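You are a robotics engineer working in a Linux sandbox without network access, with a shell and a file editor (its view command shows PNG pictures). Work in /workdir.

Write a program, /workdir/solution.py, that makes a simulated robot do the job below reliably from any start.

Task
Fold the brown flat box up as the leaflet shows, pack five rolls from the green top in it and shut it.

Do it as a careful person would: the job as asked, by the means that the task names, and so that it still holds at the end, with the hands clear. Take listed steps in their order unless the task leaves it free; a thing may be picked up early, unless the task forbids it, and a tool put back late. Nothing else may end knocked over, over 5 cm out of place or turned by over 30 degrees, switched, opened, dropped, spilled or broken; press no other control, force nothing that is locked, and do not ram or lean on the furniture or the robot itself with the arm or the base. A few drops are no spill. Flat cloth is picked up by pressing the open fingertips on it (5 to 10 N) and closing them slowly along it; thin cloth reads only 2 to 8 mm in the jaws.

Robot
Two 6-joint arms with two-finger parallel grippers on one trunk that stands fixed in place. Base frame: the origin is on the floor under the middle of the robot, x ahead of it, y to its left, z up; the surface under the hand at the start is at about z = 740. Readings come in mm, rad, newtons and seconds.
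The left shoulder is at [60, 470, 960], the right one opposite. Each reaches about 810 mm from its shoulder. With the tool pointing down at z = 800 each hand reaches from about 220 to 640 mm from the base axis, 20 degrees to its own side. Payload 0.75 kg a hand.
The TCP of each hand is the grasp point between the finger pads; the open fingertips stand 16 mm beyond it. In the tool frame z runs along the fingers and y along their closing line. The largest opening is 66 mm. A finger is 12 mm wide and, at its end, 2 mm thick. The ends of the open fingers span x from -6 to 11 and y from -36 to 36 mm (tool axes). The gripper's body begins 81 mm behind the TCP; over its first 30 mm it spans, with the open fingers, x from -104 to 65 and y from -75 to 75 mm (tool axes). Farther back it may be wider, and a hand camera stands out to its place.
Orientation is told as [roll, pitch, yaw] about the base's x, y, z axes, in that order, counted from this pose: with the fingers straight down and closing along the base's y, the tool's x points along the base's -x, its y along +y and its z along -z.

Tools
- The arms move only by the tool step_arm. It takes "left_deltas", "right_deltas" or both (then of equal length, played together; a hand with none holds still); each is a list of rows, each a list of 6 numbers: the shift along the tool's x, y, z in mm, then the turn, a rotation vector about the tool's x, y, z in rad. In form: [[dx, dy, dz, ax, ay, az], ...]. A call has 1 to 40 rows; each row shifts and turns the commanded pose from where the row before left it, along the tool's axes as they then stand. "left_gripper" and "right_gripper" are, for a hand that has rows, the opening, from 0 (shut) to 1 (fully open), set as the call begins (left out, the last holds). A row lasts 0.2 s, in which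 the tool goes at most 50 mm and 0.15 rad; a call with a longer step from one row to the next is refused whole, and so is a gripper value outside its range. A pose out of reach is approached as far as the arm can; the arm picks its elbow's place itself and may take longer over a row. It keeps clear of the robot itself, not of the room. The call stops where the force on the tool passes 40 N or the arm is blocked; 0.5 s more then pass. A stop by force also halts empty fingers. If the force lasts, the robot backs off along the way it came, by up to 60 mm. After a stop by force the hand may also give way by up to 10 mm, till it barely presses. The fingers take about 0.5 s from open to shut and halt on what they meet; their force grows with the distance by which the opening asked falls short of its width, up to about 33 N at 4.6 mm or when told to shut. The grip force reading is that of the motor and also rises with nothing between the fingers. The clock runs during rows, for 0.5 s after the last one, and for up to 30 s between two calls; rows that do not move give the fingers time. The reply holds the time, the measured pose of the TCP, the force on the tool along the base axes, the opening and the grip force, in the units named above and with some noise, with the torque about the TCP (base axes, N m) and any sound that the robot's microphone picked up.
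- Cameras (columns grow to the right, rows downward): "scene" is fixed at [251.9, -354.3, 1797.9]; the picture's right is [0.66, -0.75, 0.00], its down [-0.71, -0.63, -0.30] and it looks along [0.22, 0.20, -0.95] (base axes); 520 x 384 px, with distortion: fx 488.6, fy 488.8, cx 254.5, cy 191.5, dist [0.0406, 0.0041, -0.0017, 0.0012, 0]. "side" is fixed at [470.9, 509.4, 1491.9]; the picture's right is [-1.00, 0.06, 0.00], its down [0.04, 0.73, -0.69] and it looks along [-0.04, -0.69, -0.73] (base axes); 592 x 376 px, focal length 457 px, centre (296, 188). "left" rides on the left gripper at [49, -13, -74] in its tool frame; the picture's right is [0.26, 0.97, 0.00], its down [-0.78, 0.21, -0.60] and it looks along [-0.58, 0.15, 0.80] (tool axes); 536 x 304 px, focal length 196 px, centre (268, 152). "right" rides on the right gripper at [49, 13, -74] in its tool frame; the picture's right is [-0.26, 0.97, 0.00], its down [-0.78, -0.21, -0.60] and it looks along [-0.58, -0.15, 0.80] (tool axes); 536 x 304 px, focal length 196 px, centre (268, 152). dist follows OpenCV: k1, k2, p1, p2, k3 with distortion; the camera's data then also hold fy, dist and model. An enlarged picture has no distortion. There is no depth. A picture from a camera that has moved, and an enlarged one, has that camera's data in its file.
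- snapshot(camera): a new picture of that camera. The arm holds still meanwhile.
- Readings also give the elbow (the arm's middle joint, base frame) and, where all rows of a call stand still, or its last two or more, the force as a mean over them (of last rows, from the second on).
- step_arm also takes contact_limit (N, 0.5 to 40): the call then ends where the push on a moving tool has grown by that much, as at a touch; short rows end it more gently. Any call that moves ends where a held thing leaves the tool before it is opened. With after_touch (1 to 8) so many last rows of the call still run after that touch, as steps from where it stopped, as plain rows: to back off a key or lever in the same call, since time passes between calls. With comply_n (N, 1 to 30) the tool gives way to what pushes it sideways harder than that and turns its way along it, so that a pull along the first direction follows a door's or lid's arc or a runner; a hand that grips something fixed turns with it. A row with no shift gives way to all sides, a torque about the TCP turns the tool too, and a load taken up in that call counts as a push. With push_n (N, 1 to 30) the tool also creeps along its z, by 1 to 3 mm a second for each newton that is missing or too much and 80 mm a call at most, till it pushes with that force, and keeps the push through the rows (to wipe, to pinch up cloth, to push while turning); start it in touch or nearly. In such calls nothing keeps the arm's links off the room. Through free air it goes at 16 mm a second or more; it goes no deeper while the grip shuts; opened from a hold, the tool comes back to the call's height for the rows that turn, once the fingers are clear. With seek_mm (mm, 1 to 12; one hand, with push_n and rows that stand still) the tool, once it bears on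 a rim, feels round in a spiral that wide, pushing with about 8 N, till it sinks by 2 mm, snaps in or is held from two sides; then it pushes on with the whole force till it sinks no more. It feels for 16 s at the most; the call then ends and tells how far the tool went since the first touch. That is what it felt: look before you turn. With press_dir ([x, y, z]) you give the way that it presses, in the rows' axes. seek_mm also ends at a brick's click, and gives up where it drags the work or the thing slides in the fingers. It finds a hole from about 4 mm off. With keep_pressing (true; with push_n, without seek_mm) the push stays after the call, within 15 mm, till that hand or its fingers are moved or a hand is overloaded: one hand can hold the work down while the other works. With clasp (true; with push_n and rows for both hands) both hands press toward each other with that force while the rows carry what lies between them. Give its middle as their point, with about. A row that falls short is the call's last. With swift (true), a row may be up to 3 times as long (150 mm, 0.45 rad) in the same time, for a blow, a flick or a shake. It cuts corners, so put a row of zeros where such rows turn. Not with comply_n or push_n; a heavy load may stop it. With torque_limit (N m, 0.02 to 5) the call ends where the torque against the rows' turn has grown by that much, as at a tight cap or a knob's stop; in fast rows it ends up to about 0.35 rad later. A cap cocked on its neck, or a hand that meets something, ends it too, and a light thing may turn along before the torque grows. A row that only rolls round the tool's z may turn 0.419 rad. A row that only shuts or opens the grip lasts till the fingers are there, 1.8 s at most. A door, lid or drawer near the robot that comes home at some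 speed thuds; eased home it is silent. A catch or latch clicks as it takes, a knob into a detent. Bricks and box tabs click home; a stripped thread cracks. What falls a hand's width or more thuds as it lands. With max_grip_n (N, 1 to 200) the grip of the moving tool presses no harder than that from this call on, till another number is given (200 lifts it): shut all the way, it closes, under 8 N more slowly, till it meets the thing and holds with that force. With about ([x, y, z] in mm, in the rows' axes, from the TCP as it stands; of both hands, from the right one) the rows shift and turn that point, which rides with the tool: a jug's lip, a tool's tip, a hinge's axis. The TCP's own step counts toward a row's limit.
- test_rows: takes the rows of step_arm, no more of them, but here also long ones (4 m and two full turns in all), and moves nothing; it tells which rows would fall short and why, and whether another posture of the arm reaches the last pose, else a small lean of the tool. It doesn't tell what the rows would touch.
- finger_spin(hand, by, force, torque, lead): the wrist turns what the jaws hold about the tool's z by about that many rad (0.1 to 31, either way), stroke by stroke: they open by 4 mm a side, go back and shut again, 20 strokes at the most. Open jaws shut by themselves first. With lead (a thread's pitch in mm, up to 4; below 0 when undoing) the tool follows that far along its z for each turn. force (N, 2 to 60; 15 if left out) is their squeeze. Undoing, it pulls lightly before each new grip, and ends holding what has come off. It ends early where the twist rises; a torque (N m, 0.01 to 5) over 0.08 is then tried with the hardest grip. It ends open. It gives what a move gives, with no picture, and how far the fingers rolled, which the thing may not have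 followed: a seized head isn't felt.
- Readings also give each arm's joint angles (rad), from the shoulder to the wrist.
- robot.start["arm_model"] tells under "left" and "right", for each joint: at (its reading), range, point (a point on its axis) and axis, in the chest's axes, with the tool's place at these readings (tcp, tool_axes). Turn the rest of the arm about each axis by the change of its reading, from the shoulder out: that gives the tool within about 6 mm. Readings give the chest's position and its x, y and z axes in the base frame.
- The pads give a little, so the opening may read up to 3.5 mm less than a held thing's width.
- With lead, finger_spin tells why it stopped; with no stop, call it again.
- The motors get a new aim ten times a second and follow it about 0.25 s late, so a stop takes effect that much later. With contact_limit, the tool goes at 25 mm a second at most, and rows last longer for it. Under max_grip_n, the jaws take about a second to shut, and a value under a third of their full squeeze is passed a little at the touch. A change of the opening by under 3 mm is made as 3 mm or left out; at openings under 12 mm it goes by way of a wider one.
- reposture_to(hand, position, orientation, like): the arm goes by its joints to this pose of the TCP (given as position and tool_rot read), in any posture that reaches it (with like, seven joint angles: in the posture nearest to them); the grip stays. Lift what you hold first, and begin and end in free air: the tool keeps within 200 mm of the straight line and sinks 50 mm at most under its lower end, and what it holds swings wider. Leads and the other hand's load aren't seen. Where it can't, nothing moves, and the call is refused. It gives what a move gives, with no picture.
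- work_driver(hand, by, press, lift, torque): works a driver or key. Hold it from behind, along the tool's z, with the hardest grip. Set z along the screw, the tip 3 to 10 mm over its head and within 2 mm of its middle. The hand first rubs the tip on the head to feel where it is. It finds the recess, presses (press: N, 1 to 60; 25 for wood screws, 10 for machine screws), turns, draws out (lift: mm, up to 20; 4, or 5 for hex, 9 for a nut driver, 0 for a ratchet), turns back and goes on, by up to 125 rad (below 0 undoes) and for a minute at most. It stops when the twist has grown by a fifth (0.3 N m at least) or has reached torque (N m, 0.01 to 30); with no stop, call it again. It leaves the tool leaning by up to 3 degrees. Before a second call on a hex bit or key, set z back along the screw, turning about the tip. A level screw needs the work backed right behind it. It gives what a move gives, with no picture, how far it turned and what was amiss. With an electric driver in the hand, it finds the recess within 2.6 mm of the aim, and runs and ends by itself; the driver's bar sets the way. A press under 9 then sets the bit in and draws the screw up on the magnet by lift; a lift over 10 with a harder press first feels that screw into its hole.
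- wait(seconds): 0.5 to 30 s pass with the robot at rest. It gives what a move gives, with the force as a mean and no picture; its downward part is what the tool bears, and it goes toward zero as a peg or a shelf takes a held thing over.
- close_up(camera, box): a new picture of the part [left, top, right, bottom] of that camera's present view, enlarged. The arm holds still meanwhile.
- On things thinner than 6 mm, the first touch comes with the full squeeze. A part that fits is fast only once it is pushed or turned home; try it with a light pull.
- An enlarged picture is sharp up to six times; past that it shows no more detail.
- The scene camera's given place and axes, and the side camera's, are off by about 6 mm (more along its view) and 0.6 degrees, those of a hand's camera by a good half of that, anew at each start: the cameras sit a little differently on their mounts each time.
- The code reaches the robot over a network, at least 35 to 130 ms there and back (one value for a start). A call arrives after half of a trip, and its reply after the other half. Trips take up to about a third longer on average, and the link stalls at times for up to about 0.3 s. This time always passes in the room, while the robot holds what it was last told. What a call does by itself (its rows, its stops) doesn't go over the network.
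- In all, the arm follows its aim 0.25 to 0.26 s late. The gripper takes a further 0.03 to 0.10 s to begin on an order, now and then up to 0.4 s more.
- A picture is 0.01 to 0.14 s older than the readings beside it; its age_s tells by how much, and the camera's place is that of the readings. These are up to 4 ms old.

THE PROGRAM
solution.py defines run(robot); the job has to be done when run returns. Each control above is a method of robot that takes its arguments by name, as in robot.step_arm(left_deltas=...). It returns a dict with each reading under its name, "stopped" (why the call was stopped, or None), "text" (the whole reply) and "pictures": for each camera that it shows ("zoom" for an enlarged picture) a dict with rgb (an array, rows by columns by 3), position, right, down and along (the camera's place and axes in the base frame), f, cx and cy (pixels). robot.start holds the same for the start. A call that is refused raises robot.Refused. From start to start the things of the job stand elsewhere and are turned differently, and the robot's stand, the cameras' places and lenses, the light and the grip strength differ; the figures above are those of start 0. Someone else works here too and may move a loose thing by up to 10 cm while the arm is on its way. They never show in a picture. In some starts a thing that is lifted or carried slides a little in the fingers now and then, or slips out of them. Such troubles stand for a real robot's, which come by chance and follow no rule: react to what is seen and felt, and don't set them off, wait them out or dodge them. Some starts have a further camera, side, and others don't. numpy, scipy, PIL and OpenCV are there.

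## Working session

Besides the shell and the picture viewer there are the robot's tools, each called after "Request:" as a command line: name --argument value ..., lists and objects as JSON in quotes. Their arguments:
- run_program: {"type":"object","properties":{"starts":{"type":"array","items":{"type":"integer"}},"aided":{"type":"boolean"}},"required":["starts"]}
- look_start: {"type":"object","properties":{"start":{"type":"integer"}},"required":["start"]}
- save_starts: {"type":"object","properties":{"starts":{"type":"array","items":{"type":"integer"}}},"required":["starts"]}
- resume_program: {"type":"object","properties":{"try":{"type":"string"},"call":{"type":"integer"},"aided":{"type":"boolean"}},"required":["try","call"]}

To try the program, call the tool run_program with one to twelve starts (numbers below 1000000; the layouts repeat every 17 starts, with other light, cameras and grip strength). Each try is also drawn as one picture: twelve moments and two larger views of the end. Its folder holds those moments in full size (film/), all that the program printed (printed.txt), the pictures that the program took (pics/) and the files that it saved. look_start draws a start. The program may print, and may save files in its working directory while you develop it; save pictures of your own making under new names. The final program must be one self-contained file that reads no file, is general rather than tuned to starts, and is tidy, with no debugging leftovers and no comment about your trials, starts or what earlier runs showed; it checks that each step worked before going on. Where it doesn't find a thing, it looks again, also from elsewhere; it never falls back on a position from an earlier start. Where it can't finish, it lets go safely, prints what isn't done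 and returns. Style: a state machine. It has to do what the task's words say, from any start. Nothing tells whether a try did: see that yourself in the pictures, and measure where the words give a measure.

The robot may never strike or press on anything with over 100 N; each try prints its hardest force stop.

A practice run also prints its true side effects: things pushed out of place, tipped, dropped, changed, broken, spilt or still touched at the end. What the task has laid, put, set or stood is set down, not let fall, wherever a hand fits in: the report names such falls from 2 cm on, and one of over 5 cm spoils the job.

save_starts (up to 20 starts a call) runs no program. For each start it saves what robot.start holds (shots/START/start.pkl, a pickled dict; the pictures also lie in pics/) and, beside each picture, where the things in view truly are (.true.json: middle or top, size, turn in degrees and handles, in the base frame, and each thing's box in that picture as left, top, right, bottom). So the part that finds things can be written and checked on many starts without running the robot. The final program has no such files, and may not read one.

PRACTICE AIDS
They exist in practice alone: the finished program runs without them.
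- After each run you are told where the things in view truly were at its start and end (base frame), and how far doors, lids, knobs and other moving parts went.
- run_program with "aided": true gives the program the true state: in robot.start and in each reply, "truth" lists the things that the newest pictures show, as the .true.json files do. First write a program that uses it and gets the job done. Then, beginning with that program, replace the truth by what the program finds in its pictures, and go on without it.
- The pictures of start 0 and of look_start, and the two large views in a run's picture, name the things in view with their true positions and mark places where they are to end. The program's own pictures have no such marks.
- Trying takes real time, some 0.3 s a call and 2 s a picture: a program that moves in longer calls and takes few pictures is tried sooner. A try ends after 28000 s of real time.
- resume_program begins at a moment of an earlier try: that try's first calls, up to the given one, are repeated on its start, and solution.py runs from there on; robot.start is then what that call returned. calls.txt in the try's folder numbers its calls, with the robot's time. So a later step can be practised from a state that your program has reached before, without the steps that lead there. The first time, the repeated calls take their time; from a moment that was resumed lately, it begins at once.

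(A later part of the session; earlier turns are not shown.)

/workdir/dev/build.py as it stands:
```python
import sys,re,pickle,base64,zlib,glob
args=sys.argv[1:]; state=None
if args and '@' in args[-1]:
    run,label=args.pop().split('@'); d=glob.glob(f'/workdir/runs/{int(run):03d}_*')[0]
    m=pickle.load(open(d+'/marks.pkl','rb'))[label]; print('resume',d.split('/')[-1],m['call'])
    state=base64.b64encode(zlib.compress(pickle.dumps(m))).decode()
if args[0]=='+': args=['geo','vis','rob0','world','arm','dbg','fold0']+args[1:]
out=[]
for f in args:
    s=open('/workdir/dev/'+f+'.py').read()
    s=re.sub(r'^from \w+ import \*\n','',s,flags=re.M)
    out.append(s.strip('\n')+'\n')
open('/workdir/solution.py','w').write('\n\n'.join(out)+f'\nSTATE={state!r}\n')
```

View /workdir/tmp/m.png

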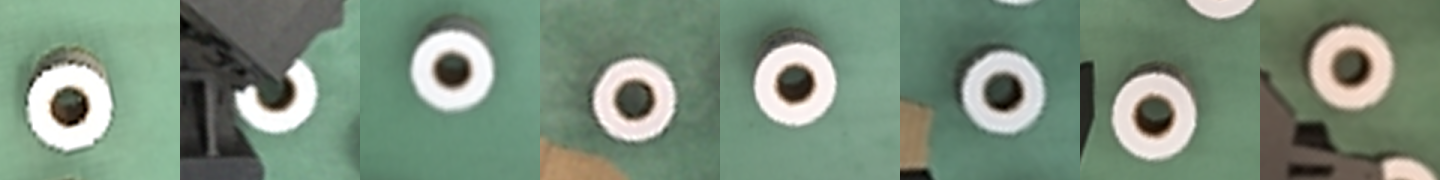

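```bash
cd /workdir; ls; ls dev; wc -l dev/*.py | tail -80
```

```text
dev
last.sh
p.sh
pics
runs
shots
solution.py
start0
tmp
an1.py
an2.py
an3.py
an4.py
arm.py
b.sh
build.py
dbg.py
e1.py
e10.py
e11.py
e12.py
e13.py
e14.py
e15.py
e16.py
e17.py
e18.py
e19.py
e2.py
e20.py
e21.py
e22.py
e23.py
e24.py
e25.py
e26.py
e27.py
e28.py
e29.py
e3.py
e4.py
e5.py
e6.py
e7.py
e8.py
e9.py
ear.py
fold0.py
fold1.py
fold2.py
front.py
front2.py
geo.py
k.py
k2.py
lib0.py
lid.py
mont.py
rect.py
rect2.py
rob0.py
top.py
two.py
util.py
vis.py
world.py
    20 dev/an1.py
     8 dev/an2.py
    56 dev/an3.py
    32 dev/an4.py
   169 dev/arm.py
    13 dev/build.py
    78 dev/dbg.py
    39 dev/e1.py
    28 dev/e10.py
    38 dev/e11.py
    13 dev/e12.py
    16 dev/e13.py
    16 dev/e14.py
    16 dev/e15.py
     9 dev/e16.py
    17 dev/e17.py
    17 dev/e18.py
    10 dev/e19.py
    27 dev/e2.py
     8 dev/e20.py
    11 dev/e21.py
    57 dev/e22.py
    23 dev/e23.py
    13 dev/e24.py
    15 dev/e25.py
    21 dev/e26.py
     7 dev/e27.py
    11 dev/e28.py
    54 dev/e29.py
    22 dev/e3.py
    57 dev/e4.py
    15 dev/e5.py
    28 dev/e6.py
    12 dev/e7.py
    24 dev/e8.py
    18 dev/e9.py
    73 dev/ear.py
    46 dev/fold0.py
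   133 dev/fold1.py
    43 dev/fold2.py
    45 dev/front.py
    65 dev/front2.py
   159 dev/geo.py
    11 dev/k.py
     8 dev/k2.py
    15 dev/lib0.py
    42 dev/lid.py
    19 dev/mont.py
    29 dev/rect.py
    23 dev/rect2.py
    30 dev/rob0.py
    21 dev/top.py
    78 dev/two.py
    17 dev/util.py
   238 dev/vis.py
    98 dev/world.py
  2211 total
```

```bash
cd /workdir/dev; cat geo.py vis.py rob0.py
```

```text
import math
import time

import cv2
import numpy as np
from scipy.spatial.transform import Rotation

DOWN = np.diag([-1.0, 1.0, -1.0])
EX, EY, EZ = np.eye(3)
TABLE_Z = 740.0
CARD = 2.7


def vec(*xs):
    return np.array(xs, float)


def unit(v):
    return np.asarray(v, float) / np.linalg.norm(v)


def turn(rotvec):
    return cv2.Rodrigues(np.asarray(rotvec, float))[0]


def turn_deg(axis, degrees):
    return turn(unit(axis) * math.radians(degrees))


def rotvec_of(rot):
    return Rotation.from_matrix(rot).as_rotvec()


def frame(rot=None, pos=None):
    t = np.eye(4)
    if rot is not None:
        t[:3, :3] = rot
    if pos is not None:
        t[:3, 3] = pos
    return t


def inverse(t):
    return frame(t[:3, :3].T, -t[:3, :3].T @ t[:3, 3])


def apply(t, points):
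    return np.asarray(points, float) @ t[:3, :3].T + t[:3, 3]


def about(point, rot):
    point = np.asarray(point, float)
    return frame(rot, point - rot @ point)


def shift(*xyz):
    return frame(pos=vec(*xyz))


def flat_frame(x, y, yaw, z=TABLE_Z):
    return frame(turn(EZ * yaw), vec(x, y, z))


def yaw_of(t):
    return math.atan2(t[1, 0], t[0, 0])


# ---- box
def mirrored(half):
    return half + [(-u, v) for u, v in reversed(half)]


def make_panels():
    panels = {
        "base": (None, (0, 0), (1, 0), mirrored([(106.5, -81.6), (106.5, 81.6)])),
        "front": ("base", (0, 81.6), (1, 0), mirrored([(108.0, 81.6), (108.0, 134.5)])),
        "rim": ("front", (0, 134.5), (1, 0), mirrored([(103.8, 134.5), (103.8, 141.5)])),
        "inner": ("rim", (0, 141.5), (1, 0), mirrored([(103.6, 141.5), (100.9, 192.0)])),
        "back": ("base", (0, -81.6), (-1, 0), mirrored([(106.6, -134.4), (106.6, -81.6)])),
        "lid": ("back", (0, -134.4), (-1, 0), mirrored([(102.6, -288.4), (102.6, -134.4)])),
        "tuck": ("lid", (0, -288.2), (-1, 0), mirrored([(85.8, -333.3), (97.6, -288.2)])),
    }
    for s, side in ((1, "far"), (-1, "near")):
        def outline(points):
            return [(s * u, v) for u, v in points][::s]
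        panels[side + " side"] = ("base", (s * 106.5, 0), (0, -s),
                                  outline([(106.5, -79.0), (159.7, -79.0), (159.7, 79.0), (106.5, 79.0)]))
        for e, end in ((1, "front"), (-1, "back")):
            ear = [(109.7, 78.2), (157.7, 78.2), (157.7, 118.2), (147.7, 137.9), (109.7, 137.9)]
            panels[f"{side} {end} ear"] = (side + " side", (0, e * 78.2), (e, 0),
                                           outline([(u, e * v) for u, v in ear][::e]))
        panels[side + " wing"] = ("lid", (s * 102.2, 0), (0, -s),
                                  outline([(102.2, -280.9), (146.9, -264.1), (146.9, -190.6), (138.1, -173.0),
                                           (129.2, -159.5), (120.2, -149.6), (111.3, -143.5), (102.2, -141.3)]))
    return panels


PANELS = make_panels()


def panel_frames(angles):
    frames = {}
    for name, (parent, point, axis, _) in PANELS.items():
        if parent is None:
            frames[name] = shift(0, 0, CARD / 2)
        else:
            frames[name] = frames[parent] @ about(vec(*point, 0), turn_deg(vec(*axis, 0), angles.get(name, 0.0)))
    return frames


# ---- arm
UPPER, FORE, HAND, CROOK = 305.9, 300.0, 199.7, 0.1974
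SHOULDER = {"left": vec(60, 470, 960), "right": vec(60, -470, 960)}
Q_LOW = vec(-3.054, -1.815, 0.035, -3.054, -1.833, -3.054)
Q_HIGH = vec(3.054, 1.222, 3.107, 3.054, 2.199, 3.054)


def arm_frames(hand, q):
    """Frames of the six links; the last is the TCP."""
    s = 1.0 if hand == "right" else -1.0
    t1 = frame(turn(EZ * s * q[0]), SHOULDER[hand])
    t2 = t1 @ frame(turn(EY * q[1]))
    t3 = t2 @ shift(UPPER * math.sin(CROOK), 0, UPPER * math.cos(CROOK)) @ frame(turn(EY * q[2]))
    t4 = t3 @ shift(0, 0, FORE) @ frame(turn(EZ * s * q[3]))
    t5 = t4 @ frame(turn(EY * q[4]))
    t6 = t5 @ frame(turn(EZ * s * q[5])) @ shift(0, 0, HAND)
    return t1, t2, t3, t4, t5, t6


def joints_for(hand, tool, near=None):
    s = 1.0 if hand == "right" else -1.0
    w = tool[:3, 3] - HAND * tool[:3, 2] - SHOULDER[hand]
    d = np.linalg.norm(w)
    if d > UPPER + FORE - 0.5 or d < 60:
        return None
    azimuth = math.atan2(w[1], w[0])
    lean = math.atan2(math.hypot(w[0], w[1]), w[2]) - math.acos((UPPER ** 2 + d * d - FORE ** 2) / (2 * UPPER * d))
    bend = math.pi - math.acos((UPPER ** 2 + FORE ** 2 - d * d) / (2 * UPPER * FORE))
    r = (turn(EZ * azimuth) @ turn(EY * (lean + bend))).T @ tool[:3, :3]
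    pitch = math.acos(np.clip(r[2, 2], -1, 1))
    options = []
    for k in (1, -1):
        roll = math.atan2(k * r[1, 2], k * r[0, 2])
        spin = math.atan2(k * r[2, 1], -k * r[2, 0])
        options.append(vec(s * azimuth, lean - CROOK, bend + CROOK, s * roll, k * pitch, s * spin))
    if near is None:
        return options[0]
    return min(options, key=lambda q: np.abs(q - near)[3:].sum())


def jacobian(hand, q):
    """Shift (mm) and turn of the TCP for each radian of each joint."""
    s = 1.0 if hand == "right" else -1.0
    links = arm_frames(hand, q)
    columns = []
    for link, axis in zip(links, (s * EZ, EY, EY, s * EZ, EY, s * EZ)):
        a = link[:3, :3] @ axis
        columns.append(np.concatenate([np.cross(a, links[-1][:3, 3] - link[:3, 3]), a]))
    return np.array(columns).T
from geo import *


class View:
    """One picture with its camera."""

    def __init__(self, picture):
        self.rgb = np.ascontiguousarray(picture["rgb"])
        right, down = unit(picture["right"]), np.asarray(picture["down"], float)
        down = unit(down - right * (down @ right))
        self.pose = frame(np.column_stack([right, down, np.cross(right, down)]), picture["position"])
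        self.f = vec(picture["f"], picture.get("fy", picture["f"]))
        self.centre = vec(picture["cx"], picture["cy"]) - 0.5
        self.dist = np.asarray(picture.get("dist", np.zeros(5)), float)
        self.size = self.rgb.shape[1::-1]
        smooth = cv2.GaussianBlur(self.rgb.astype(np.float32), (0, 0), 0.8) + 4.0
        self.light = smooth[..., 1]
        self.red = np.log(smooth[..., 0] / smooth[..., 1])
        self.blue = np.log(smooth[..., 2] / smooth[..., 1])

    def pixels(self, points):
        """Pixel places of points given in the camera's frame."""
        xy = points[..., :2] / np.maximum(points[..., 2:], 1.0)
        if self.dist.any():
            k1, k2, p1, p2, k3 = self.dist[:5]
            x, y = np.clip(xy[..., 0], -3, 3), np.clip(xy[..., 1], -3, 3)
            r2 = x * x + y * y
            g = 1 + r2 * (k1 + r2 * (k2 + r2 * k3))
            xy = np.stack([x * g + 2 * p1 * x * y + p2 * (r2 + 2 * x * x),
                           y * g + p1 * (r2 + 2 * y * y) + 2 * p2 * x * y], -1)
        return xy * self.f + self.centre

    def project(self, points):
        return self.pixels(apply(inverse(self.pose), points))

    def on_plane(self, pixels, z):
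        k = np.array([[self.f[0], 0, self.centre[0]], [0, self.f[1], self.centre[1]], [0, 0, 1]])
        xy = cv2.undistortPoints(np.asarray(pixels, float).reshape(-1, 1, 2), k, self.dist).reshape(-1, 2)
        rays = np.column_stack([xy, np.ones(len(xy))]) @ self.pose[:3, :3].T
        return self.pose[:3, 3] + rays * ((z - self.pose[2, 3]) / rays[:, 2:])

    def inside(self, pixels, margin=1.0):
        return ((pixels > margin) & (pixels < vec(*self.size) - 1 - margin)).all(-1)

    def sample(self, layer, pixels):
        p = np.asarray(pixels, np.float32)
        shape = p.shape[:-1]
        p = p.reshape(shape[0], -1, 2)
        return cv2.remap(layer, p[..., 0], p[..., 1], cv2.INTER_LINEAR, borderMode=cv2.BORDER_REPLICATE).reshape(shape)


def make_rim_points(spacing=4.0):
    """Points along each panel's edges, with the edge's direction."""
    rims = {}
    for name, (_, _, _, outline) in PANELS.items():
        corners = np.array(outline, float)
        points, ways = [], []
        for a, b in zip(corners, np.roll(corners, -1, 0)):
            length = np.linalg.norm(b - a)
            for t in (np.arange(int(length / spacing)) + 0.5) / max(1, int(length / spacing)):
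                p = a + t * (b - a)
                if name == "inner" and p[1] > 190 and 38 < abs(p[0]) < 78:
                    continue
                points.append([*p, 0.0])
                ways.append([*(b - a) / length, 0.0])
        rims[name] = np.array(points), np.array(ways)
    return rims


RIMS = make_rim_points()


def panel_corners(name, placed):
    corners = np.array(PANELS[name][3], float)
    return [apply(placed, np.column_stack([corners, np.full(len(corners), z)])) for z in (-CARD / 2, CARD / 2)]


def clipped(polygon, nearest=8.0):
    out = []
    for a, b in zip(polygon, np.roll(polygon, -1, 0)):
        if a[2] >= nearest:
            out.append(a)
        if (a[2] >= nearest) != (b[2] >= nearest):
            out.append(a + (b - a) * (nearest - a[2]) / (b[2] - a[2]))
    return np.array(out).reshape(-1, 3)


def box_mask(view, box_in_camera, angles):
    mask = np.zeros(view.size[::-1], np.uint8)
    for name, placed in panel_frames(angles).items():
        corners = np.vstack([clipped(c) for c in panel_corners(name, box_in_camera @ placed)])
        if len(corners) >= 3:
            hull = cv2.convexHull((np.clip(view.pixels(corners), -8000, 8000) * 8).astype(np.int32))
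            cv2.fillConvexPoly(mask, hull, 1, shift=3)
    return mask


def outline_matches(view, box_in_camera, angles, reach_mm):
    """Where the card meets the green top near the model's outline: (panel, point on it, pixel, normal, px per mm)."""
    mask = box_mask(view, box_in_camera, angles)
    found = []
    for name, placed in panel_frames(angles).items():
        t = box_in_camera @ placed
        points, ways = RIMS[name]
        mid = apply(t, points)
        keep = (mid[:, 2] > 25) & view.inside(view.pixels(mid), 3)
        if not keep.any():
            continue
        points, ways, mid = points[keep], ways[keep], mid[keep]
        along = view.pixels(apply(t, points + ways)) - view.pixels(mid)
        normal = np.column_stack([along[:, 1], -along[:, 0]]) / np.maximum(np.linalg.norm(along, axis=1), 1e-6)[:, None]
        scale = view.f[0] / mid[:, 2]
        for sign in (1, -1):
            n = sign * normal
            rise = ((view.pixels(apply(t, points + EZ)) - view.pixels(mid)) * n).sum(1)
            edge = points + np.outer(np.sign(rise), EZ) * CARD / 2
            at = view.pixels(apply(t, edge))
            probes = at[:, None] + n[:, None] * (1.5 + np.outer(scale, [0.5, 2.0, 4.0]))[..., None]
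            free = np.flatnonzero(view.sample(mask, probes).max(1) == 0)
            if not len(free):
                continue
            half = np.maximum(reach_mm * scale[free], 2.0) + 3.0
            steps = np.outer(half, np.linspace(-1, 1, 49))
            line = at[free, None] + n[free, None] * steps[..., None]
            red, blue = view.sample(view.red, line), view.sample(view.blue, line)
            seen = view.inside(line, 0)
            gap = np.clip(np.round(2.6 / (half / 24)), 1, 14).astype(int)
            for k, i in enumerate(free):
                g, r = gap[k], red[k]
                drop = r[:-2 * g] - r[2 * g:]
                good = (drop > 0.27) & (r[:-2 * g] > 0.06) & (r[2 * g:] < -0.1) & (blue[k, :-2 * g] < -0.17)
                good &= seen[k, :-2 * g] & seen[k, 2 * g:]
                if not good.any():
                    continue
                j = int(np.argmax(np.where(good, drop - 0.15 * np.abs(np.arange(len(drop)) + g - 24) / 24, -9)))
                part = np.clip((r[j:j + 2 * g + 1] - r[j + 2 * g]) / drop[j], 0, 1)
                offset = steps[k, j] + (part.sum() - 0.5) * half[k] / 24
                found.append((name, edge[i], at[i] + n[i] * offset, n[i], scale[i]))
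    return found


def nudge(x):
    return frame(turn(x[3:6]), x[:3])


def solve_robust(residuals, x, sigma, centre=None, scale=1.0, rounds=4):
    """Gauss-Newton with Cauchy weights and a Gaussian prior; returns the estimate, its covariance and the residuals."""
    centre = np.zeros(len(x)) if centre is None else centre
    prior = np.diag(1 / sigma ** 2)
    for _ in range(rounds):
        r = residuals(x)
        jac = np.column_stack([(residuals(x + 1e-3 * s * e) - r) / (1e-3 * s) for s, e in zip(sigma, np.eye(len(x)))])
        w = 1 / (1 + (r / scale) ** 2) / scale ** 2
        info = jac.T @ (jac * w[:, None]) + prior
        x = x - np.linalg.solve(info, jac.T @ (w * r) + prior @ (x - centre))
    return x, np.linalg.inv(info), residuals(x)


def match_residuals(view, matches):
    names = sorted({m[0] for m in matches})
    groups = [(n, np.array([i for i, m in enumerate(matches) if m[0] == n])) for n in names]
    points, pixels, normals, scales = (np.array([m[k] for m in matches]) for k in (1, 2, 3, 4))
    unit_px = np.maximum(scales, 1.5)

    def residuals(box_in_camera, frames):
        placed = np.empty_like(points)
        for name, rows in groups:
            placed[rows] = apply(box_in_camera @ frames[name], points[rows])
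        return ((view.pixels(placed) - pixels) * normals).sum(1) / unit_px
    return residuals


def fit_camera(view, box, angles, reaches=(14, 8, 4, 2, 2), sig=(10, 0.06)):
    """Camera pose (base frame) that makes the box's outline fit."""
    x = np.zeros(6)
    sigma = vec(*[sig[0]] * 3, *[sig[1]] * 3)
    frames = panel_frames(angles)
    for reach in reaches:
        m = outline_matches(view, inverse(view.pose @ nudge(x)) @ box, angles, reach)
        if len(m) < 10:
            return None
        res = match_residuals(view, m)
        x, cov, r = solve_robust(lambda y: res(inverse(view.pose @ nudge(y)) @ box, frames), x, sigma, scale=reach / 4)
    return view.pose @ nudge(x), cov, r, m


def draw(view, box_in_camera, angles, matches=(), k=2):
    im = cv2.resize(view.rgb[:, :, ::-1], None, fx=k, fy=k, interpolation=cv2.INTER_CUBIC)
    for name, placed in panel_frames(angles).items():
        for z in (CARD / 2,):
            p = apply(box_in_camera @ placed, RIMS[name][0] + EZ * z)
            for u in (view.pixels(p[p[:, 2] > 10]) + 0.5) * k - 0.5:
                if np.abs(u).max() < 5000:
                    cv2.circle(im, (int(u[0] * 8), int(u[1] * 8)), 6, (255, 0, 0), -1, cv2.LINE_AA, 3)
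    for m in matches:
        u = (m[2] + 0.5) * k - 0.5
        cv2.circle(im, (int(u[0] * 8), int(u[1] * 8)), 7, (0, 0, 255), -1, cv2.LINE_AA, 3)
    return im


TIP_X, TIP_Z = 2.6, 16.0


def finger_edges(side, width):
    """Points on the outline of one fingertip as its hand camera sees it (tool frame), with the outline's direction."""
    y = width / 2
    a, b, c = vec(-2.1, side * y, TIP_Z), vec(7.2, side * y, TIP_Z), vec(7.2, side * (y + 3.1), TIP_Z)
    from_a, from_c = vec(-0.35, side * 0.1, -1), vec(0.22, side * 0.39, -1)
    backs = np.arange(3, 30, 2.5)
    points = [a + (b - a) * t for t in (0.25, 0.4, 0.6, 0.75)] + [a + from_a * t for t in backs] + [c + from_c * t for t in backs]
    return np.array(points), np.array([EX] * 4 + [-from_a] * len(backs) + [from_c] * len(backs))


def fit_mount(view, mount, width):
    """The hand camera's true place on the tool, from where it sees the open fingertips."""
    x = np.zeros(6)
    for reach in (14, 8, 4, 2, 2):
        into = inverse(mount @ nudge(x))
        matches = []
        for side in (1, -1):
            points, ways = finger_edges(side, width)
            at = view.pixels(apply(into, points))
            along = view.pixels(apply(into, points + ways)) - at
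            normals = side * np.column_stack([along[:, 1], -along[:, 0]]) / np.linalg.norm(along, axis=1)[:, None]
            steps = np.arange(-reach - 3, reach + 3.01, 0.25)
            for p, u, n, line in zip(points, at, normals, view.sample(view.light, at[:, None] + normals[:, None] * steps[:, None])):
                dark, bright = line[:-20], line[20:]
                score = np.where((dark < 0.55 * bright) & (dark < 70), (bright - dark) / (dark + 20), 0)
                j = int(np.argmax(score))
                if score[j] > 0.6:
                    part = np.clip((bright[j] - line[j:j + 21]) / (bright[j] - dark[j]), 0, 1)
                    matches.append((p, u + n * (steps[j] + (part.sum() - 0.5) * 0.25), n))
        if len(matches) < 30:
            return None
        points, pixels, normals = (np.array(column) for column in zip(*matches))
        x, _, r = solve_robust(lambda y: ((view.pixels(apply(inverse(mount @ nudge(y)), points)) - pixels) * normals).sum(1),
                               x, vec(2.5, 2.5, 4, 0.005, 0.005, 0.005), scale=reach / 5)
    return mount @ nudge(x) if (np.abs(r) < 0.5).sum() >= 36 else None
from vis import *
import pickle


def pose_read(reading, hand):
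    return frame(Rotation.from_euler("xyz", reading[hand + "_tool_rot"]).as_matrix() @ DOWN, reading[hand + "_position"])


def between(a, b, t):
    return frame(a[:3, :3] @ turn(t * rotvec_of(a[:3, :3].T @ b[:3, :3])), a[:3, 3] + t * (b[:3, 3] - a[:3, 3]))


def spaced(poses, step, twist):
    out = []
    for a, b in zip(poses, poses[1:]):
        d = inverse(a) @ b
        n = max(1, math.ceil(np.linalg.norm(d[:3, 3]) / step - 1e-6), math.ceil(np.linalg.norm(rotvec_of(d[:3, :3])) / twist - 1e-6))
        out += [between(a, b, (i + 1) / n) for i in range(n)]
    return out


def row_of(a, b):
    d = inverse(a) @ b
    return [float(x) for x in (*d[:3, 3], *rotvec_of(d[:3, :3]))]


def tool_at(pos, z, y):
    z = unit(z)
    y = unit(np.asarray(y, float) - z * (np.asarray(y, float) @ z))
    return frame(np.column_stack([np.cross(y, z), y, z]), pos)
```

```bash
cd /workdir/dev; cat world.py arm.py dbg.py util.py b.sh
```

```text
from rob0 import *

HINGES = [name for name in PANELS if name != "base"]
POSE = slice(0, 3)
FOLDS = slice(3, 3 + len(HINGES))
FIXED_CAMERA = {"scene": slice(17, 23), "side": slice(23, 29)}
JOINT_OFFSET = {"left": slice(29, 35), "right": slice(35, 41)}
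PLAY = {"left": slice(41, 47), "right": slice(47, 53)}
MOUNT_TURN = {"left": slice(53, 56), "right": slice(56, 59)}
PLAY_SIGMA = vec(0.6, 0.6, 0.6, 0.002, 0.002, 0.002)


class World:
    """Kalman estimate of the box (place and folds), of the arms' joint offsets and of the cameras' mounts."""

    def __init__(self):
        self.x = np.zeros(59)
        sigma = np.zeros(59)
        sigma[POSE], sigma[FOLDS] = (30, 30, 0.1), 0.05
        for part in FIXED_CAMERA.values():
            sigma[part] = (6, 6, 10, 0.01, 0.01, 0.01)
        for hand in SHOULDER:
            sigma[JOINT_OFFSET[hand]] = (0.015, 0.015, 0.02, 0.04, 0.04, 0.04)
            sigma[PLAY[hand]], sigma[MOUNT_TURN[hand]] = PLAY_SIGMA, 0.005
        self.cov = np.diag(sigma ** 2)
        self.mount = {}

    def box(self, x=None):
        return flat_frame(*(self.x if x is None else x)[POSE])

    def angles(self, x=None):
        return dict(zip(HINGES, (self.x if x is None else x)[FOLDS]))

    def angle(self, name):
        return self.x[FOLDS.start + HINGES.index(name)]

    def reset(self, index, value, sigma):
        self.x[index] = value
        self.cov[index, :] = self.cov[:, index] = 0
        self.cov[index, index] = sigma ** 2

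    def expect(self, name, angle, sigma):
        self.reset(FOLDS.start + HINGES.index(name), angle, sigma)

    def loosen(self, mm, degrees):
        self.cov[POSE, POSE] += np.diag(vec(mm, mm, math.radians(degrees)) ** 2)

    def hand_moved(self, hand):
        for i, sigma in enumerate(PLAY_SIGMA):
            self.reset(PLAY[hand].start + i, 0.0, sigma)

    def tool(self, hand, q, x=None):
        x = self.x if x is None else x
        return arm_frames(hand, q + x[JOINT_OFFSET[hand]])[-1]

    def camera(self, view, x=None):
        x = self.x if x is None else x
        if view.name in FIXED_CAMERA:
            return view.given @ nudge(x[FIXED_CAMERA[view.name]])
        hand = view.name
        return (self.tool(hand, view.joints, x) @ nudge(x[PLAY[hand]])
                @ about(vec(TIP_X, 0, TIP_Z), turn(x[MOUNT_TURN[hand]])) @ self.mount[hand])

    def box_in(self, view, x=None):
        return inverse(self.camera(view, x)) @ self.box(x)

    def update(self, view, reaches=(8, 4, 2, 1.5), noise=0.5):
        """Fits the box's outline in one picture; returns the matches that agree."""
        parts = [POSE, FOLDS] + ([FIXED_CAMERA[view.name]] if view.name in FIXED_CAMERA else
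                                 [JOINT_OFFSET[view.name], PLAY[view.name], MOUNT_TURN[view.name]])
        index = np.concatenate([np.arange(p.start, p.stop) for p in parts])
        steps = np.sqrt(np.diag(self.cov)) * 1e-3
        prior = np.linalg.inv(self.cov)
        x = self.x.copy()
        for reach in reaches:
            matches = outline_matches(view, self.box_in(view, x), self.angles(x), reach)
            if len(matches) < 12:
                return []
            misfit = match_residuals(view, matches)
            frames, placed = panel_frames(self.angles(x)), self.box_in(view, x)
            r0 = misfit(placed, frames)
            jac = np.zeros((len(r0), len(x)))
            for i in index:
                y = x.copy()
                y[i] += steps[i]
                is_fold = FOLDS.start <= i < FOLDS.stop
                moved = misfit(placed, panel_frames(self.angles(y))) if is_fold else misfit(self.box_in(view, y), frames)
                jac[:, i] = (moved - r0) / steps[i]
            x0, scale = x.copy(), max(reach / 4, 0.4)
            for _ in range(4):
                r = r0 + jac @ (x - x0)
                w = 1 / (1 + (r / scale) ** 2) / max(scale, noise) ** 2
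                info = jac.T @ (jac * w[:, None]) + prior
                x = x - np.linalg.solve(info, jac.T @ (w * r) + prior @ (x - self.x))
        self.x, self.cov = x, np.linalg.inv(info)
        self.cov = (self.cov + self.cov.T) / 2
        view.pose = self.camera(view)
        return [m for m, e in zip(matches, r) if abs(e) < 0.7]
from world import *

LEVER = vec(450, 450, 350, 200, 200, 40)
STIFFNESS = vec(43, 265, 227, 10.4, 37, 10.4) * 1e3


class Arm:
    """One arm, driven in joint space with a lead that cancels the joints' friction."""

    def __init__(self, hand, world, reading):
        self.hand, self.world = hand, world
        self.q = None
        self.read(reading)
        self.sent = pose_read(reading, hand)
        self.aim = self.q.copy()
        self.way = np.zeros(6)
        self.lag = np.zeros(6)
        self.run_up = np.zeros(6)
        self.press, self.lead = 0.0, np.zeros(6)
        self.learned = {1: np.zeros(6), -1: np.zeros(6)}

    def read(self, reading):
        listed = np.delete(reading[self.hand + "_joint angles"], 2)
        q = joints_for(self.hand, pose_read(reading, self.hand), listed)
        self.q = listed if q is None or abs(listed[4]) < 0.1 else q
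        self.width = reading[self.hand + "_width"]
        self.force = np.array(reading[self.hand + "_ft_force"])

    @property
    def pose(self):
        return self.world.tool(self.hand, self.q)

    def joints(self, pose, near=None):
        offset = self.world.x[JOINT_OFFSET[self.hand]]
        q = joints_for(self.hand, pose, (self.aim if near is None else near) + offset)
        return None if q is None else q - offset

    def friction_lag(self, q, way):
        reach = np.linalg.norm(apply(arm_frames(self.hand, q)[-1], vec(0, 0, -90))[:2] - SHOULDER[self.hand][:2])
        forward = vec(-4, -17, -6, -3, -7, -4) * 1e-3 + self.learned[1]
        backward = vec(3, max(12 + 0.1 * (reach - 280), 12), 10, 4, 3, 3) * 1e-3 + self.learned[-1]
        return np.where(way > 0, forward, backward)

    def commands(self, poses, step, twist, press=0.0, at=0.0):
        """Commanded poses that carry the tool through the true poses, at last pressing down with the point `at` of the closing line."""
        out = []
        self.run_up = np.zeros(6)
        poses = spaced([self.world.tool(self.hand, self.aim)] + list(poses), step, twist)
        for pose, push in zip(poses, np.linspace(self.press, press, len(poses) + 1)[1:]):
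            q = self.joints(pose)
            if q is None:
                raise RuntimeError("out of reach")
            dq = q - self.aim
            way = np.where(np.abs(dq) < 1e-6, self.way, np.sign(dq))
            self.run_up = np.where(way == self.way, self.run_up, 0) + np.abs(dq)
            limit = 8 * np.abs(dq)
            self.lag += np.clip(self.friction_lag(q, way) - self.lag, -limit, limit)
            self.aim, self.way = q, way
            force = -push * EZ
            wrench = np.concatenate([force, np.cross(pose[:3, :3] @ vec(TIP_X, at, TIP_Z), force)])
            self.lead = jacobian(self.hand, q).T @ wrench / STIFFNESS
            self.lead[1] *= np.interp(self.lag[1], (-0.01, 0.02), (1.0, 1.35))
            out.append(arm_frames(self.hand, q - self.lag + self.lead)[-1])
        self.press = press
        return out

    def learn(self):
        miss = self.q - self.aim
        for j in np.flatnonzero(self.run_up > 0.02):
            self.learned[int(self.way[j])][j] += 0.4 * np.clip(miss[j], -0.015, 0.015)

    def correction(self):
        """The next commanded pose that takes up what is left of the joints' misses."""
        miss = self.aim - self.q
        for j in np.flatnonzero(np.abs(miss) * LEVER > 0.5):
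            way = np.sign(miss[j])
            ahead = self.q[j] - (self.aim[j] - self.lag[j])
            usual = self.friction_lag(self.aim, np.full(6, way))[j]
            if way != self.way[j] or way * (ahead - usual) > 0.004:
                self.lag[j] = usual + way * 0.002
            else:
                self.lag[j] -= 0.8 * miss[j]
            self.way[j] = way
        return arm_frames(self.hand, self.aim - self.lag)[-1]

    def miss(self):
        d = inverse(self.world.tool(self.hand, self.aim)) @ self.pose
        return np.linalg.norm(apply(d, vec(0, 0, TIP_Z)) - vec(0, 0, TIP_Z)), math.degrees(np.linalg.norm(rotvec_of(d[:3, :3])))


class Rig:
    """The robot with its arms and cameras."""

    def __init__(self, robot):
        self.robot = robot
        self.world = World()
        self.arms = {hand: Arm(hand, self.world, robot.start) for hand in SHOULDER}
        self.reply = robot.start
        self.cams = robot.start.get("pictures")

    def send(self, hand, commanded, width=None, **options):
        arm = self.arms[hand]
        poses = []
        for a, b in zip([arm.sent] + commanded, commanded):
            poses += spaced([a, b], 48, 0.14)
        if width is not None:
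            options[hand + "_gripper"] = float(np.clip(width / 66, 0, 1))
        for i in range(0, len(poses), 40):
            part = poses[i:i + 40]
            options[hand + "_deltas"] = [row_of(a, b) for a, b in zip([arm.sent] + part, part)]
            self.reply = self.robot.step_arm(**options)
            arm.sent = part[-1]
            for each in self.arms.values():
                each.read(self.reply)
            short = [f"{k}: {v}" for k, v in self.reply.items() if "out of reach" in k]
            if short:
                raise RuntimeError(short[0])
            if self.reply["stopped"]:
                print("STOPPED", self.reply["stopped"])
                arm.sent = pose_read(self.reply, hand)
                arm.aim, arm.lag, arm.press, arm.way = arm.q.copy(), np.zeros(6), 0.0, np.zeros(6)
                break
        self.world.hand_moved(hand)
        return self.reply

    def move(self, hand, poses, width=None, step=30.0, twist=0.11, free=True, settle=0, tolerance=1.0, press=0.0, at=0.0,
             **options):
        arm = self.arms[hand]
        poses = poses if isinstance(poses, list) else [poses]
        self.send(hand, arm.commands(poses, step, twist, press, at), width, **options)
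        for _ in range(3):
            if "left the tool" in (self.reply["stopped"] or ""):
                self.send(hand, arm.commands(poses[-1:], step, twist, press, at), width, **options)
        if free and not press:
            arm.learn()
        for _ in range(settle):
            mm, degrees = arm.miss()
            if mm < tolerance and degrees < 0.5 * tolerance:
                break
            self.send(hand, [arm.correction()])

    def grip(self, hand, width, rows=2, **options):
        return self.send(hand, [self.arms[hand].sent] * rows, width, **options)

    def view(self, name, picture):
        view = View(picture)
        view.name, view.given = name, view.pose
        if name in self.arms:
            arm = self.arms[name]
            view.joints = arm.q.copy()
            if name not in self.world.mount:
                mount = fit_mount(view, inverse(pose_read(self.reply, name)) @ view.given, arm.width)
                if mount is None:
                    return None
                self.world.mount[name] = mount
        view.pose = self.world.camera(view)
        return view

    def look(self, name):
        self.seen = self.robot.snapshot(camera=name)
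        return self.view(name, self.seen["pictures"][name])

    def zoom(self, name, points):
        """A close-up from a fixed camera of the part that holds the points."""
        whole = self.view(name, self.cams[name])
        at = whole.project(points)
        box = np.clip([*at.min(0), *at.max(0)], 0, [*whole.size] * 2)
        self.seen = self.robot.close_up(camera=name, box=[int(v) for v in box])
        return self.view(name, self.seen["pictures"]["zoom"])
from arm import *
np.set_printoptions(linewidth=200,suppress=True,precision=1)
SHORT={'right side':'near side','left side':'far side','right front ear':'near front ear','left front ear':'far front ear','right back ear':'near back ear','left back ear':'far back ear','front wall':'front','wall top':'rim','inner wall':'inner','back wall':'back','lid':'lid','lid flap':'tuck','right lid wing':'near wing','left lid wing':'far wing'}
def truth(reply):
    out={}
    for t in reply.get('truth',[]):
        n=t['name']
        if n=='brown flat box': out['box']=(*t['centre'],(t['yaw']+360)%360-180,t['tilt'])
        elif 'now' in t and n.startswith('brown'): out[SHORT.get(n[15:],n[15:])]=t['now']
    return out
def brief(n): return ''.join(w[0] for w in n.split()).upper() if ' ' in n else n
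def say(rig,label,hand='right'):
    a=rig.arms[hand]; B=inverse(rig.world.box()); T=B@a.pose
    tips=[apply(T,[TIP_X,s*a.width/2,TIP_Z]) for s in (-1,1)]
    tr=truth(rig.reply)
    snd=[l for l in rig.reply['text'].split('\n') if ':' not in l or 'sound' in l or 'heard' in l]
    print(f"{rig.reply['t']:.0f} {label}: tips{tips[0]}{tips[1]} w{a.width:.1f} g{rig.reply[hand+'_grasp_force']:.1f} F{np.round(B[:3,:3]@a.force)}",
          ' '.join(f'{brief(k)}={v:.0f}' for k,v in sorted(tr.items()) if k!='box' and abs(v)>0.4), ' '.join(f'{v:.0f}' for v in tr.get('box',())), *snd)
def shot(rig,name,cam='scene',centre=(0,0,20),half=170):
    B=rig.world.box()
    pts=apply(B,[np.array(centre)+half*vec(np.cos(a),np.sin(a),0) for a in np.arange(0,6.28,0.5)])
    v=rig.zoom(cam,pts); cv2.imwrite(name+'.png',v.rgb[:,:,::-1]); return v
def hand_shot(rig,name,hand='right'):
    v=rig.look(hand); cv2.imwrite(name+'.png',v.rgb[:,:,::-1]); return v
def aided_start(robot):
    rig=Rig(robot); W=rig.world
    b=truth(robot.start)['box']; W.x[POSE]=b[0],b[1],np.radians(b[3])
    W.cov[POSE,POSE]=np.diag([1,1,0.01**2])
    for cam in ('scene','right'):
        v=rig.view(cam,robot.start['pictures'][cam]); print(cam,len(W.update(v,(24,16,8,4,2,1.5))))
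    rig.move('left',frame(DOWN,[300,400,1050]))
    B=W.box()
    for p,yaw,tilt in (((-60,-120,130),80,(0,0)),((-20,0,110),20,(20,0)),((-100,-30,110),90,(-10,15))):
        rig.move('right',B@frame(turn(np.radians([*tilt,0]))@turn_deg(EZ,yaw)@DOWN,p))
        print(len(W.update(rig.look('right'),(12,8,4,2,1.5))),np.degrees(W.x[JOINT_OFFSET['right']]),W.x[POSE],rig.arms['right'].miss())
    return rig
def tip_shot(rig,name,s,hand='right',half=40):
    a=rig.arms[hand]; v=rig.view(hand,rig.cams[hand]); v.pose=rig.world.camera(v)
    c=v.pixels(apply(inverse(rig.world.mount[hand]),[TIP_X,s*a.width/2,TIP_Z]))
    r=rig.robot.close_up(camera=hand,box=[int(c[0]-half),int(c[1]-half*.6),int(c[0]+half),int(c[1]+half*.6)])
    cv2.imwrite(name+'.png',r['pictures']['zoom']['rgb'][:,:,::-1])

LOG=[]
_send=Rig.send
def send_logged(self,hand,commanded,width=None,**o):
    r=_send(self,hand,commanded,width,**o); a=self.arms[hand]
    LOG.append(dict(hand=hand,t=r['t'],cmd=joints_for(hand,a.sent,a.q),q=a.q.copy(),aim=a.aim.copy(),way=a.way.copy(),run=a.run_up.copy(),press=a.press,F=np.array(r[hand+'_ft_force']),T=np.array(r[hand+'_ft_torque'])))
    return r
Rig.send=send_logged
def dump(): pickle.dump(LOG,open('log.pkl','wb'))
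def quiet(): print('\n'.join(['.'*200]*16))

class Counted:
    def __init__(self,robot,n=0): self._r=robot; self.n=n; self.start=robot.start; self.Refused=robot.Refused
    def __getattr__(self,k):
        f=getattr(self._r,k)
        def g(**kw):
            self.n+=1
            return f(**kw)
        return g
MARKS={}
def mark(rig,label,**extra):
    """a moment to resume from: after a standstill call"""
    rig.grip('right',None,rows=1)
    W=rig.world
    MARKS[label]=dict(call=rig.robot.n,world=dict(x=W.x.copy(),cov=W.cov.copy(),mount=dict(W.mount)),
        arms={h:{k:pickle.loads(pickle.dumps(v)) for k,v in a.__dict__.items() if k!='world'} for h,a in rig.arms.items()},
        cams={k:{kk:(vv if kk!='rgb' else vv.shape) for kk,vv in p.items()} for k,p in rig.cams.items()},extra=extra)
    pickle.dump(MARKS,open('marks.pkl','wb')); print('MARK',label,rig.robot.n)
def begin(robot):
    if STATE is None: return aided_start(Counted(robot))
    import base64,zlib
    m=pickle.loads(zlib.decompress(base64.b64decode(STATE)))
    rig=Rig(Counted(robot,m['call'])); rig.world.__dict__.update(m['world'])
    for h,a in rig.arms.items(): a.__dict__.update(m['arms'][h]); a.read(robot.start)
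    rig.cams={k:dict(p,rgb=np.zeros(p['rgb'],np.uint8)) for k,p in m['cams'].items()}
    rig.extra=m['extra']
    return rig
import json,glob,pickle
from geo import *
def truth_box(things):
    th={t['name']:t for t in things if t['name'].startswith('brown')}
    b=th.get('brown flat box')
    if b is None: return None
    yaw=np.radians(b['yaw']+180)
    return flat_frame(b['centre'][0],b['centre'][1],yaw)
def start_truth(s):
    th=[]
    for f in sorted(glob.glob(f'/workdir/shots/{s}/pics/*.true.json')): th+=json.load(open(f))['things']
    rolls=sorted({tuple(t['centre']) for t in th if t['name']=='roll'})
    return truth_box(th),np.array(rolls)
def start(s): return pickle.load(open(f'/workdir/shots/{s}/start.pkl','rb'))
def load(p):
    c=json.load(open(p+'.json')); c={k:(np.array(v) if isinstance(v,list) else v) for k,v in c.items()}
    c['rgb']=np.ascontiguousarray(cv2.imread(p+'.png')[:,:,::-1]); return c
python3 /workdir/dev/build.py + fold1 ear front two front2 e21 e22 e23 e24 e25 e26 fold2 lid e28 e29 "$@"
```

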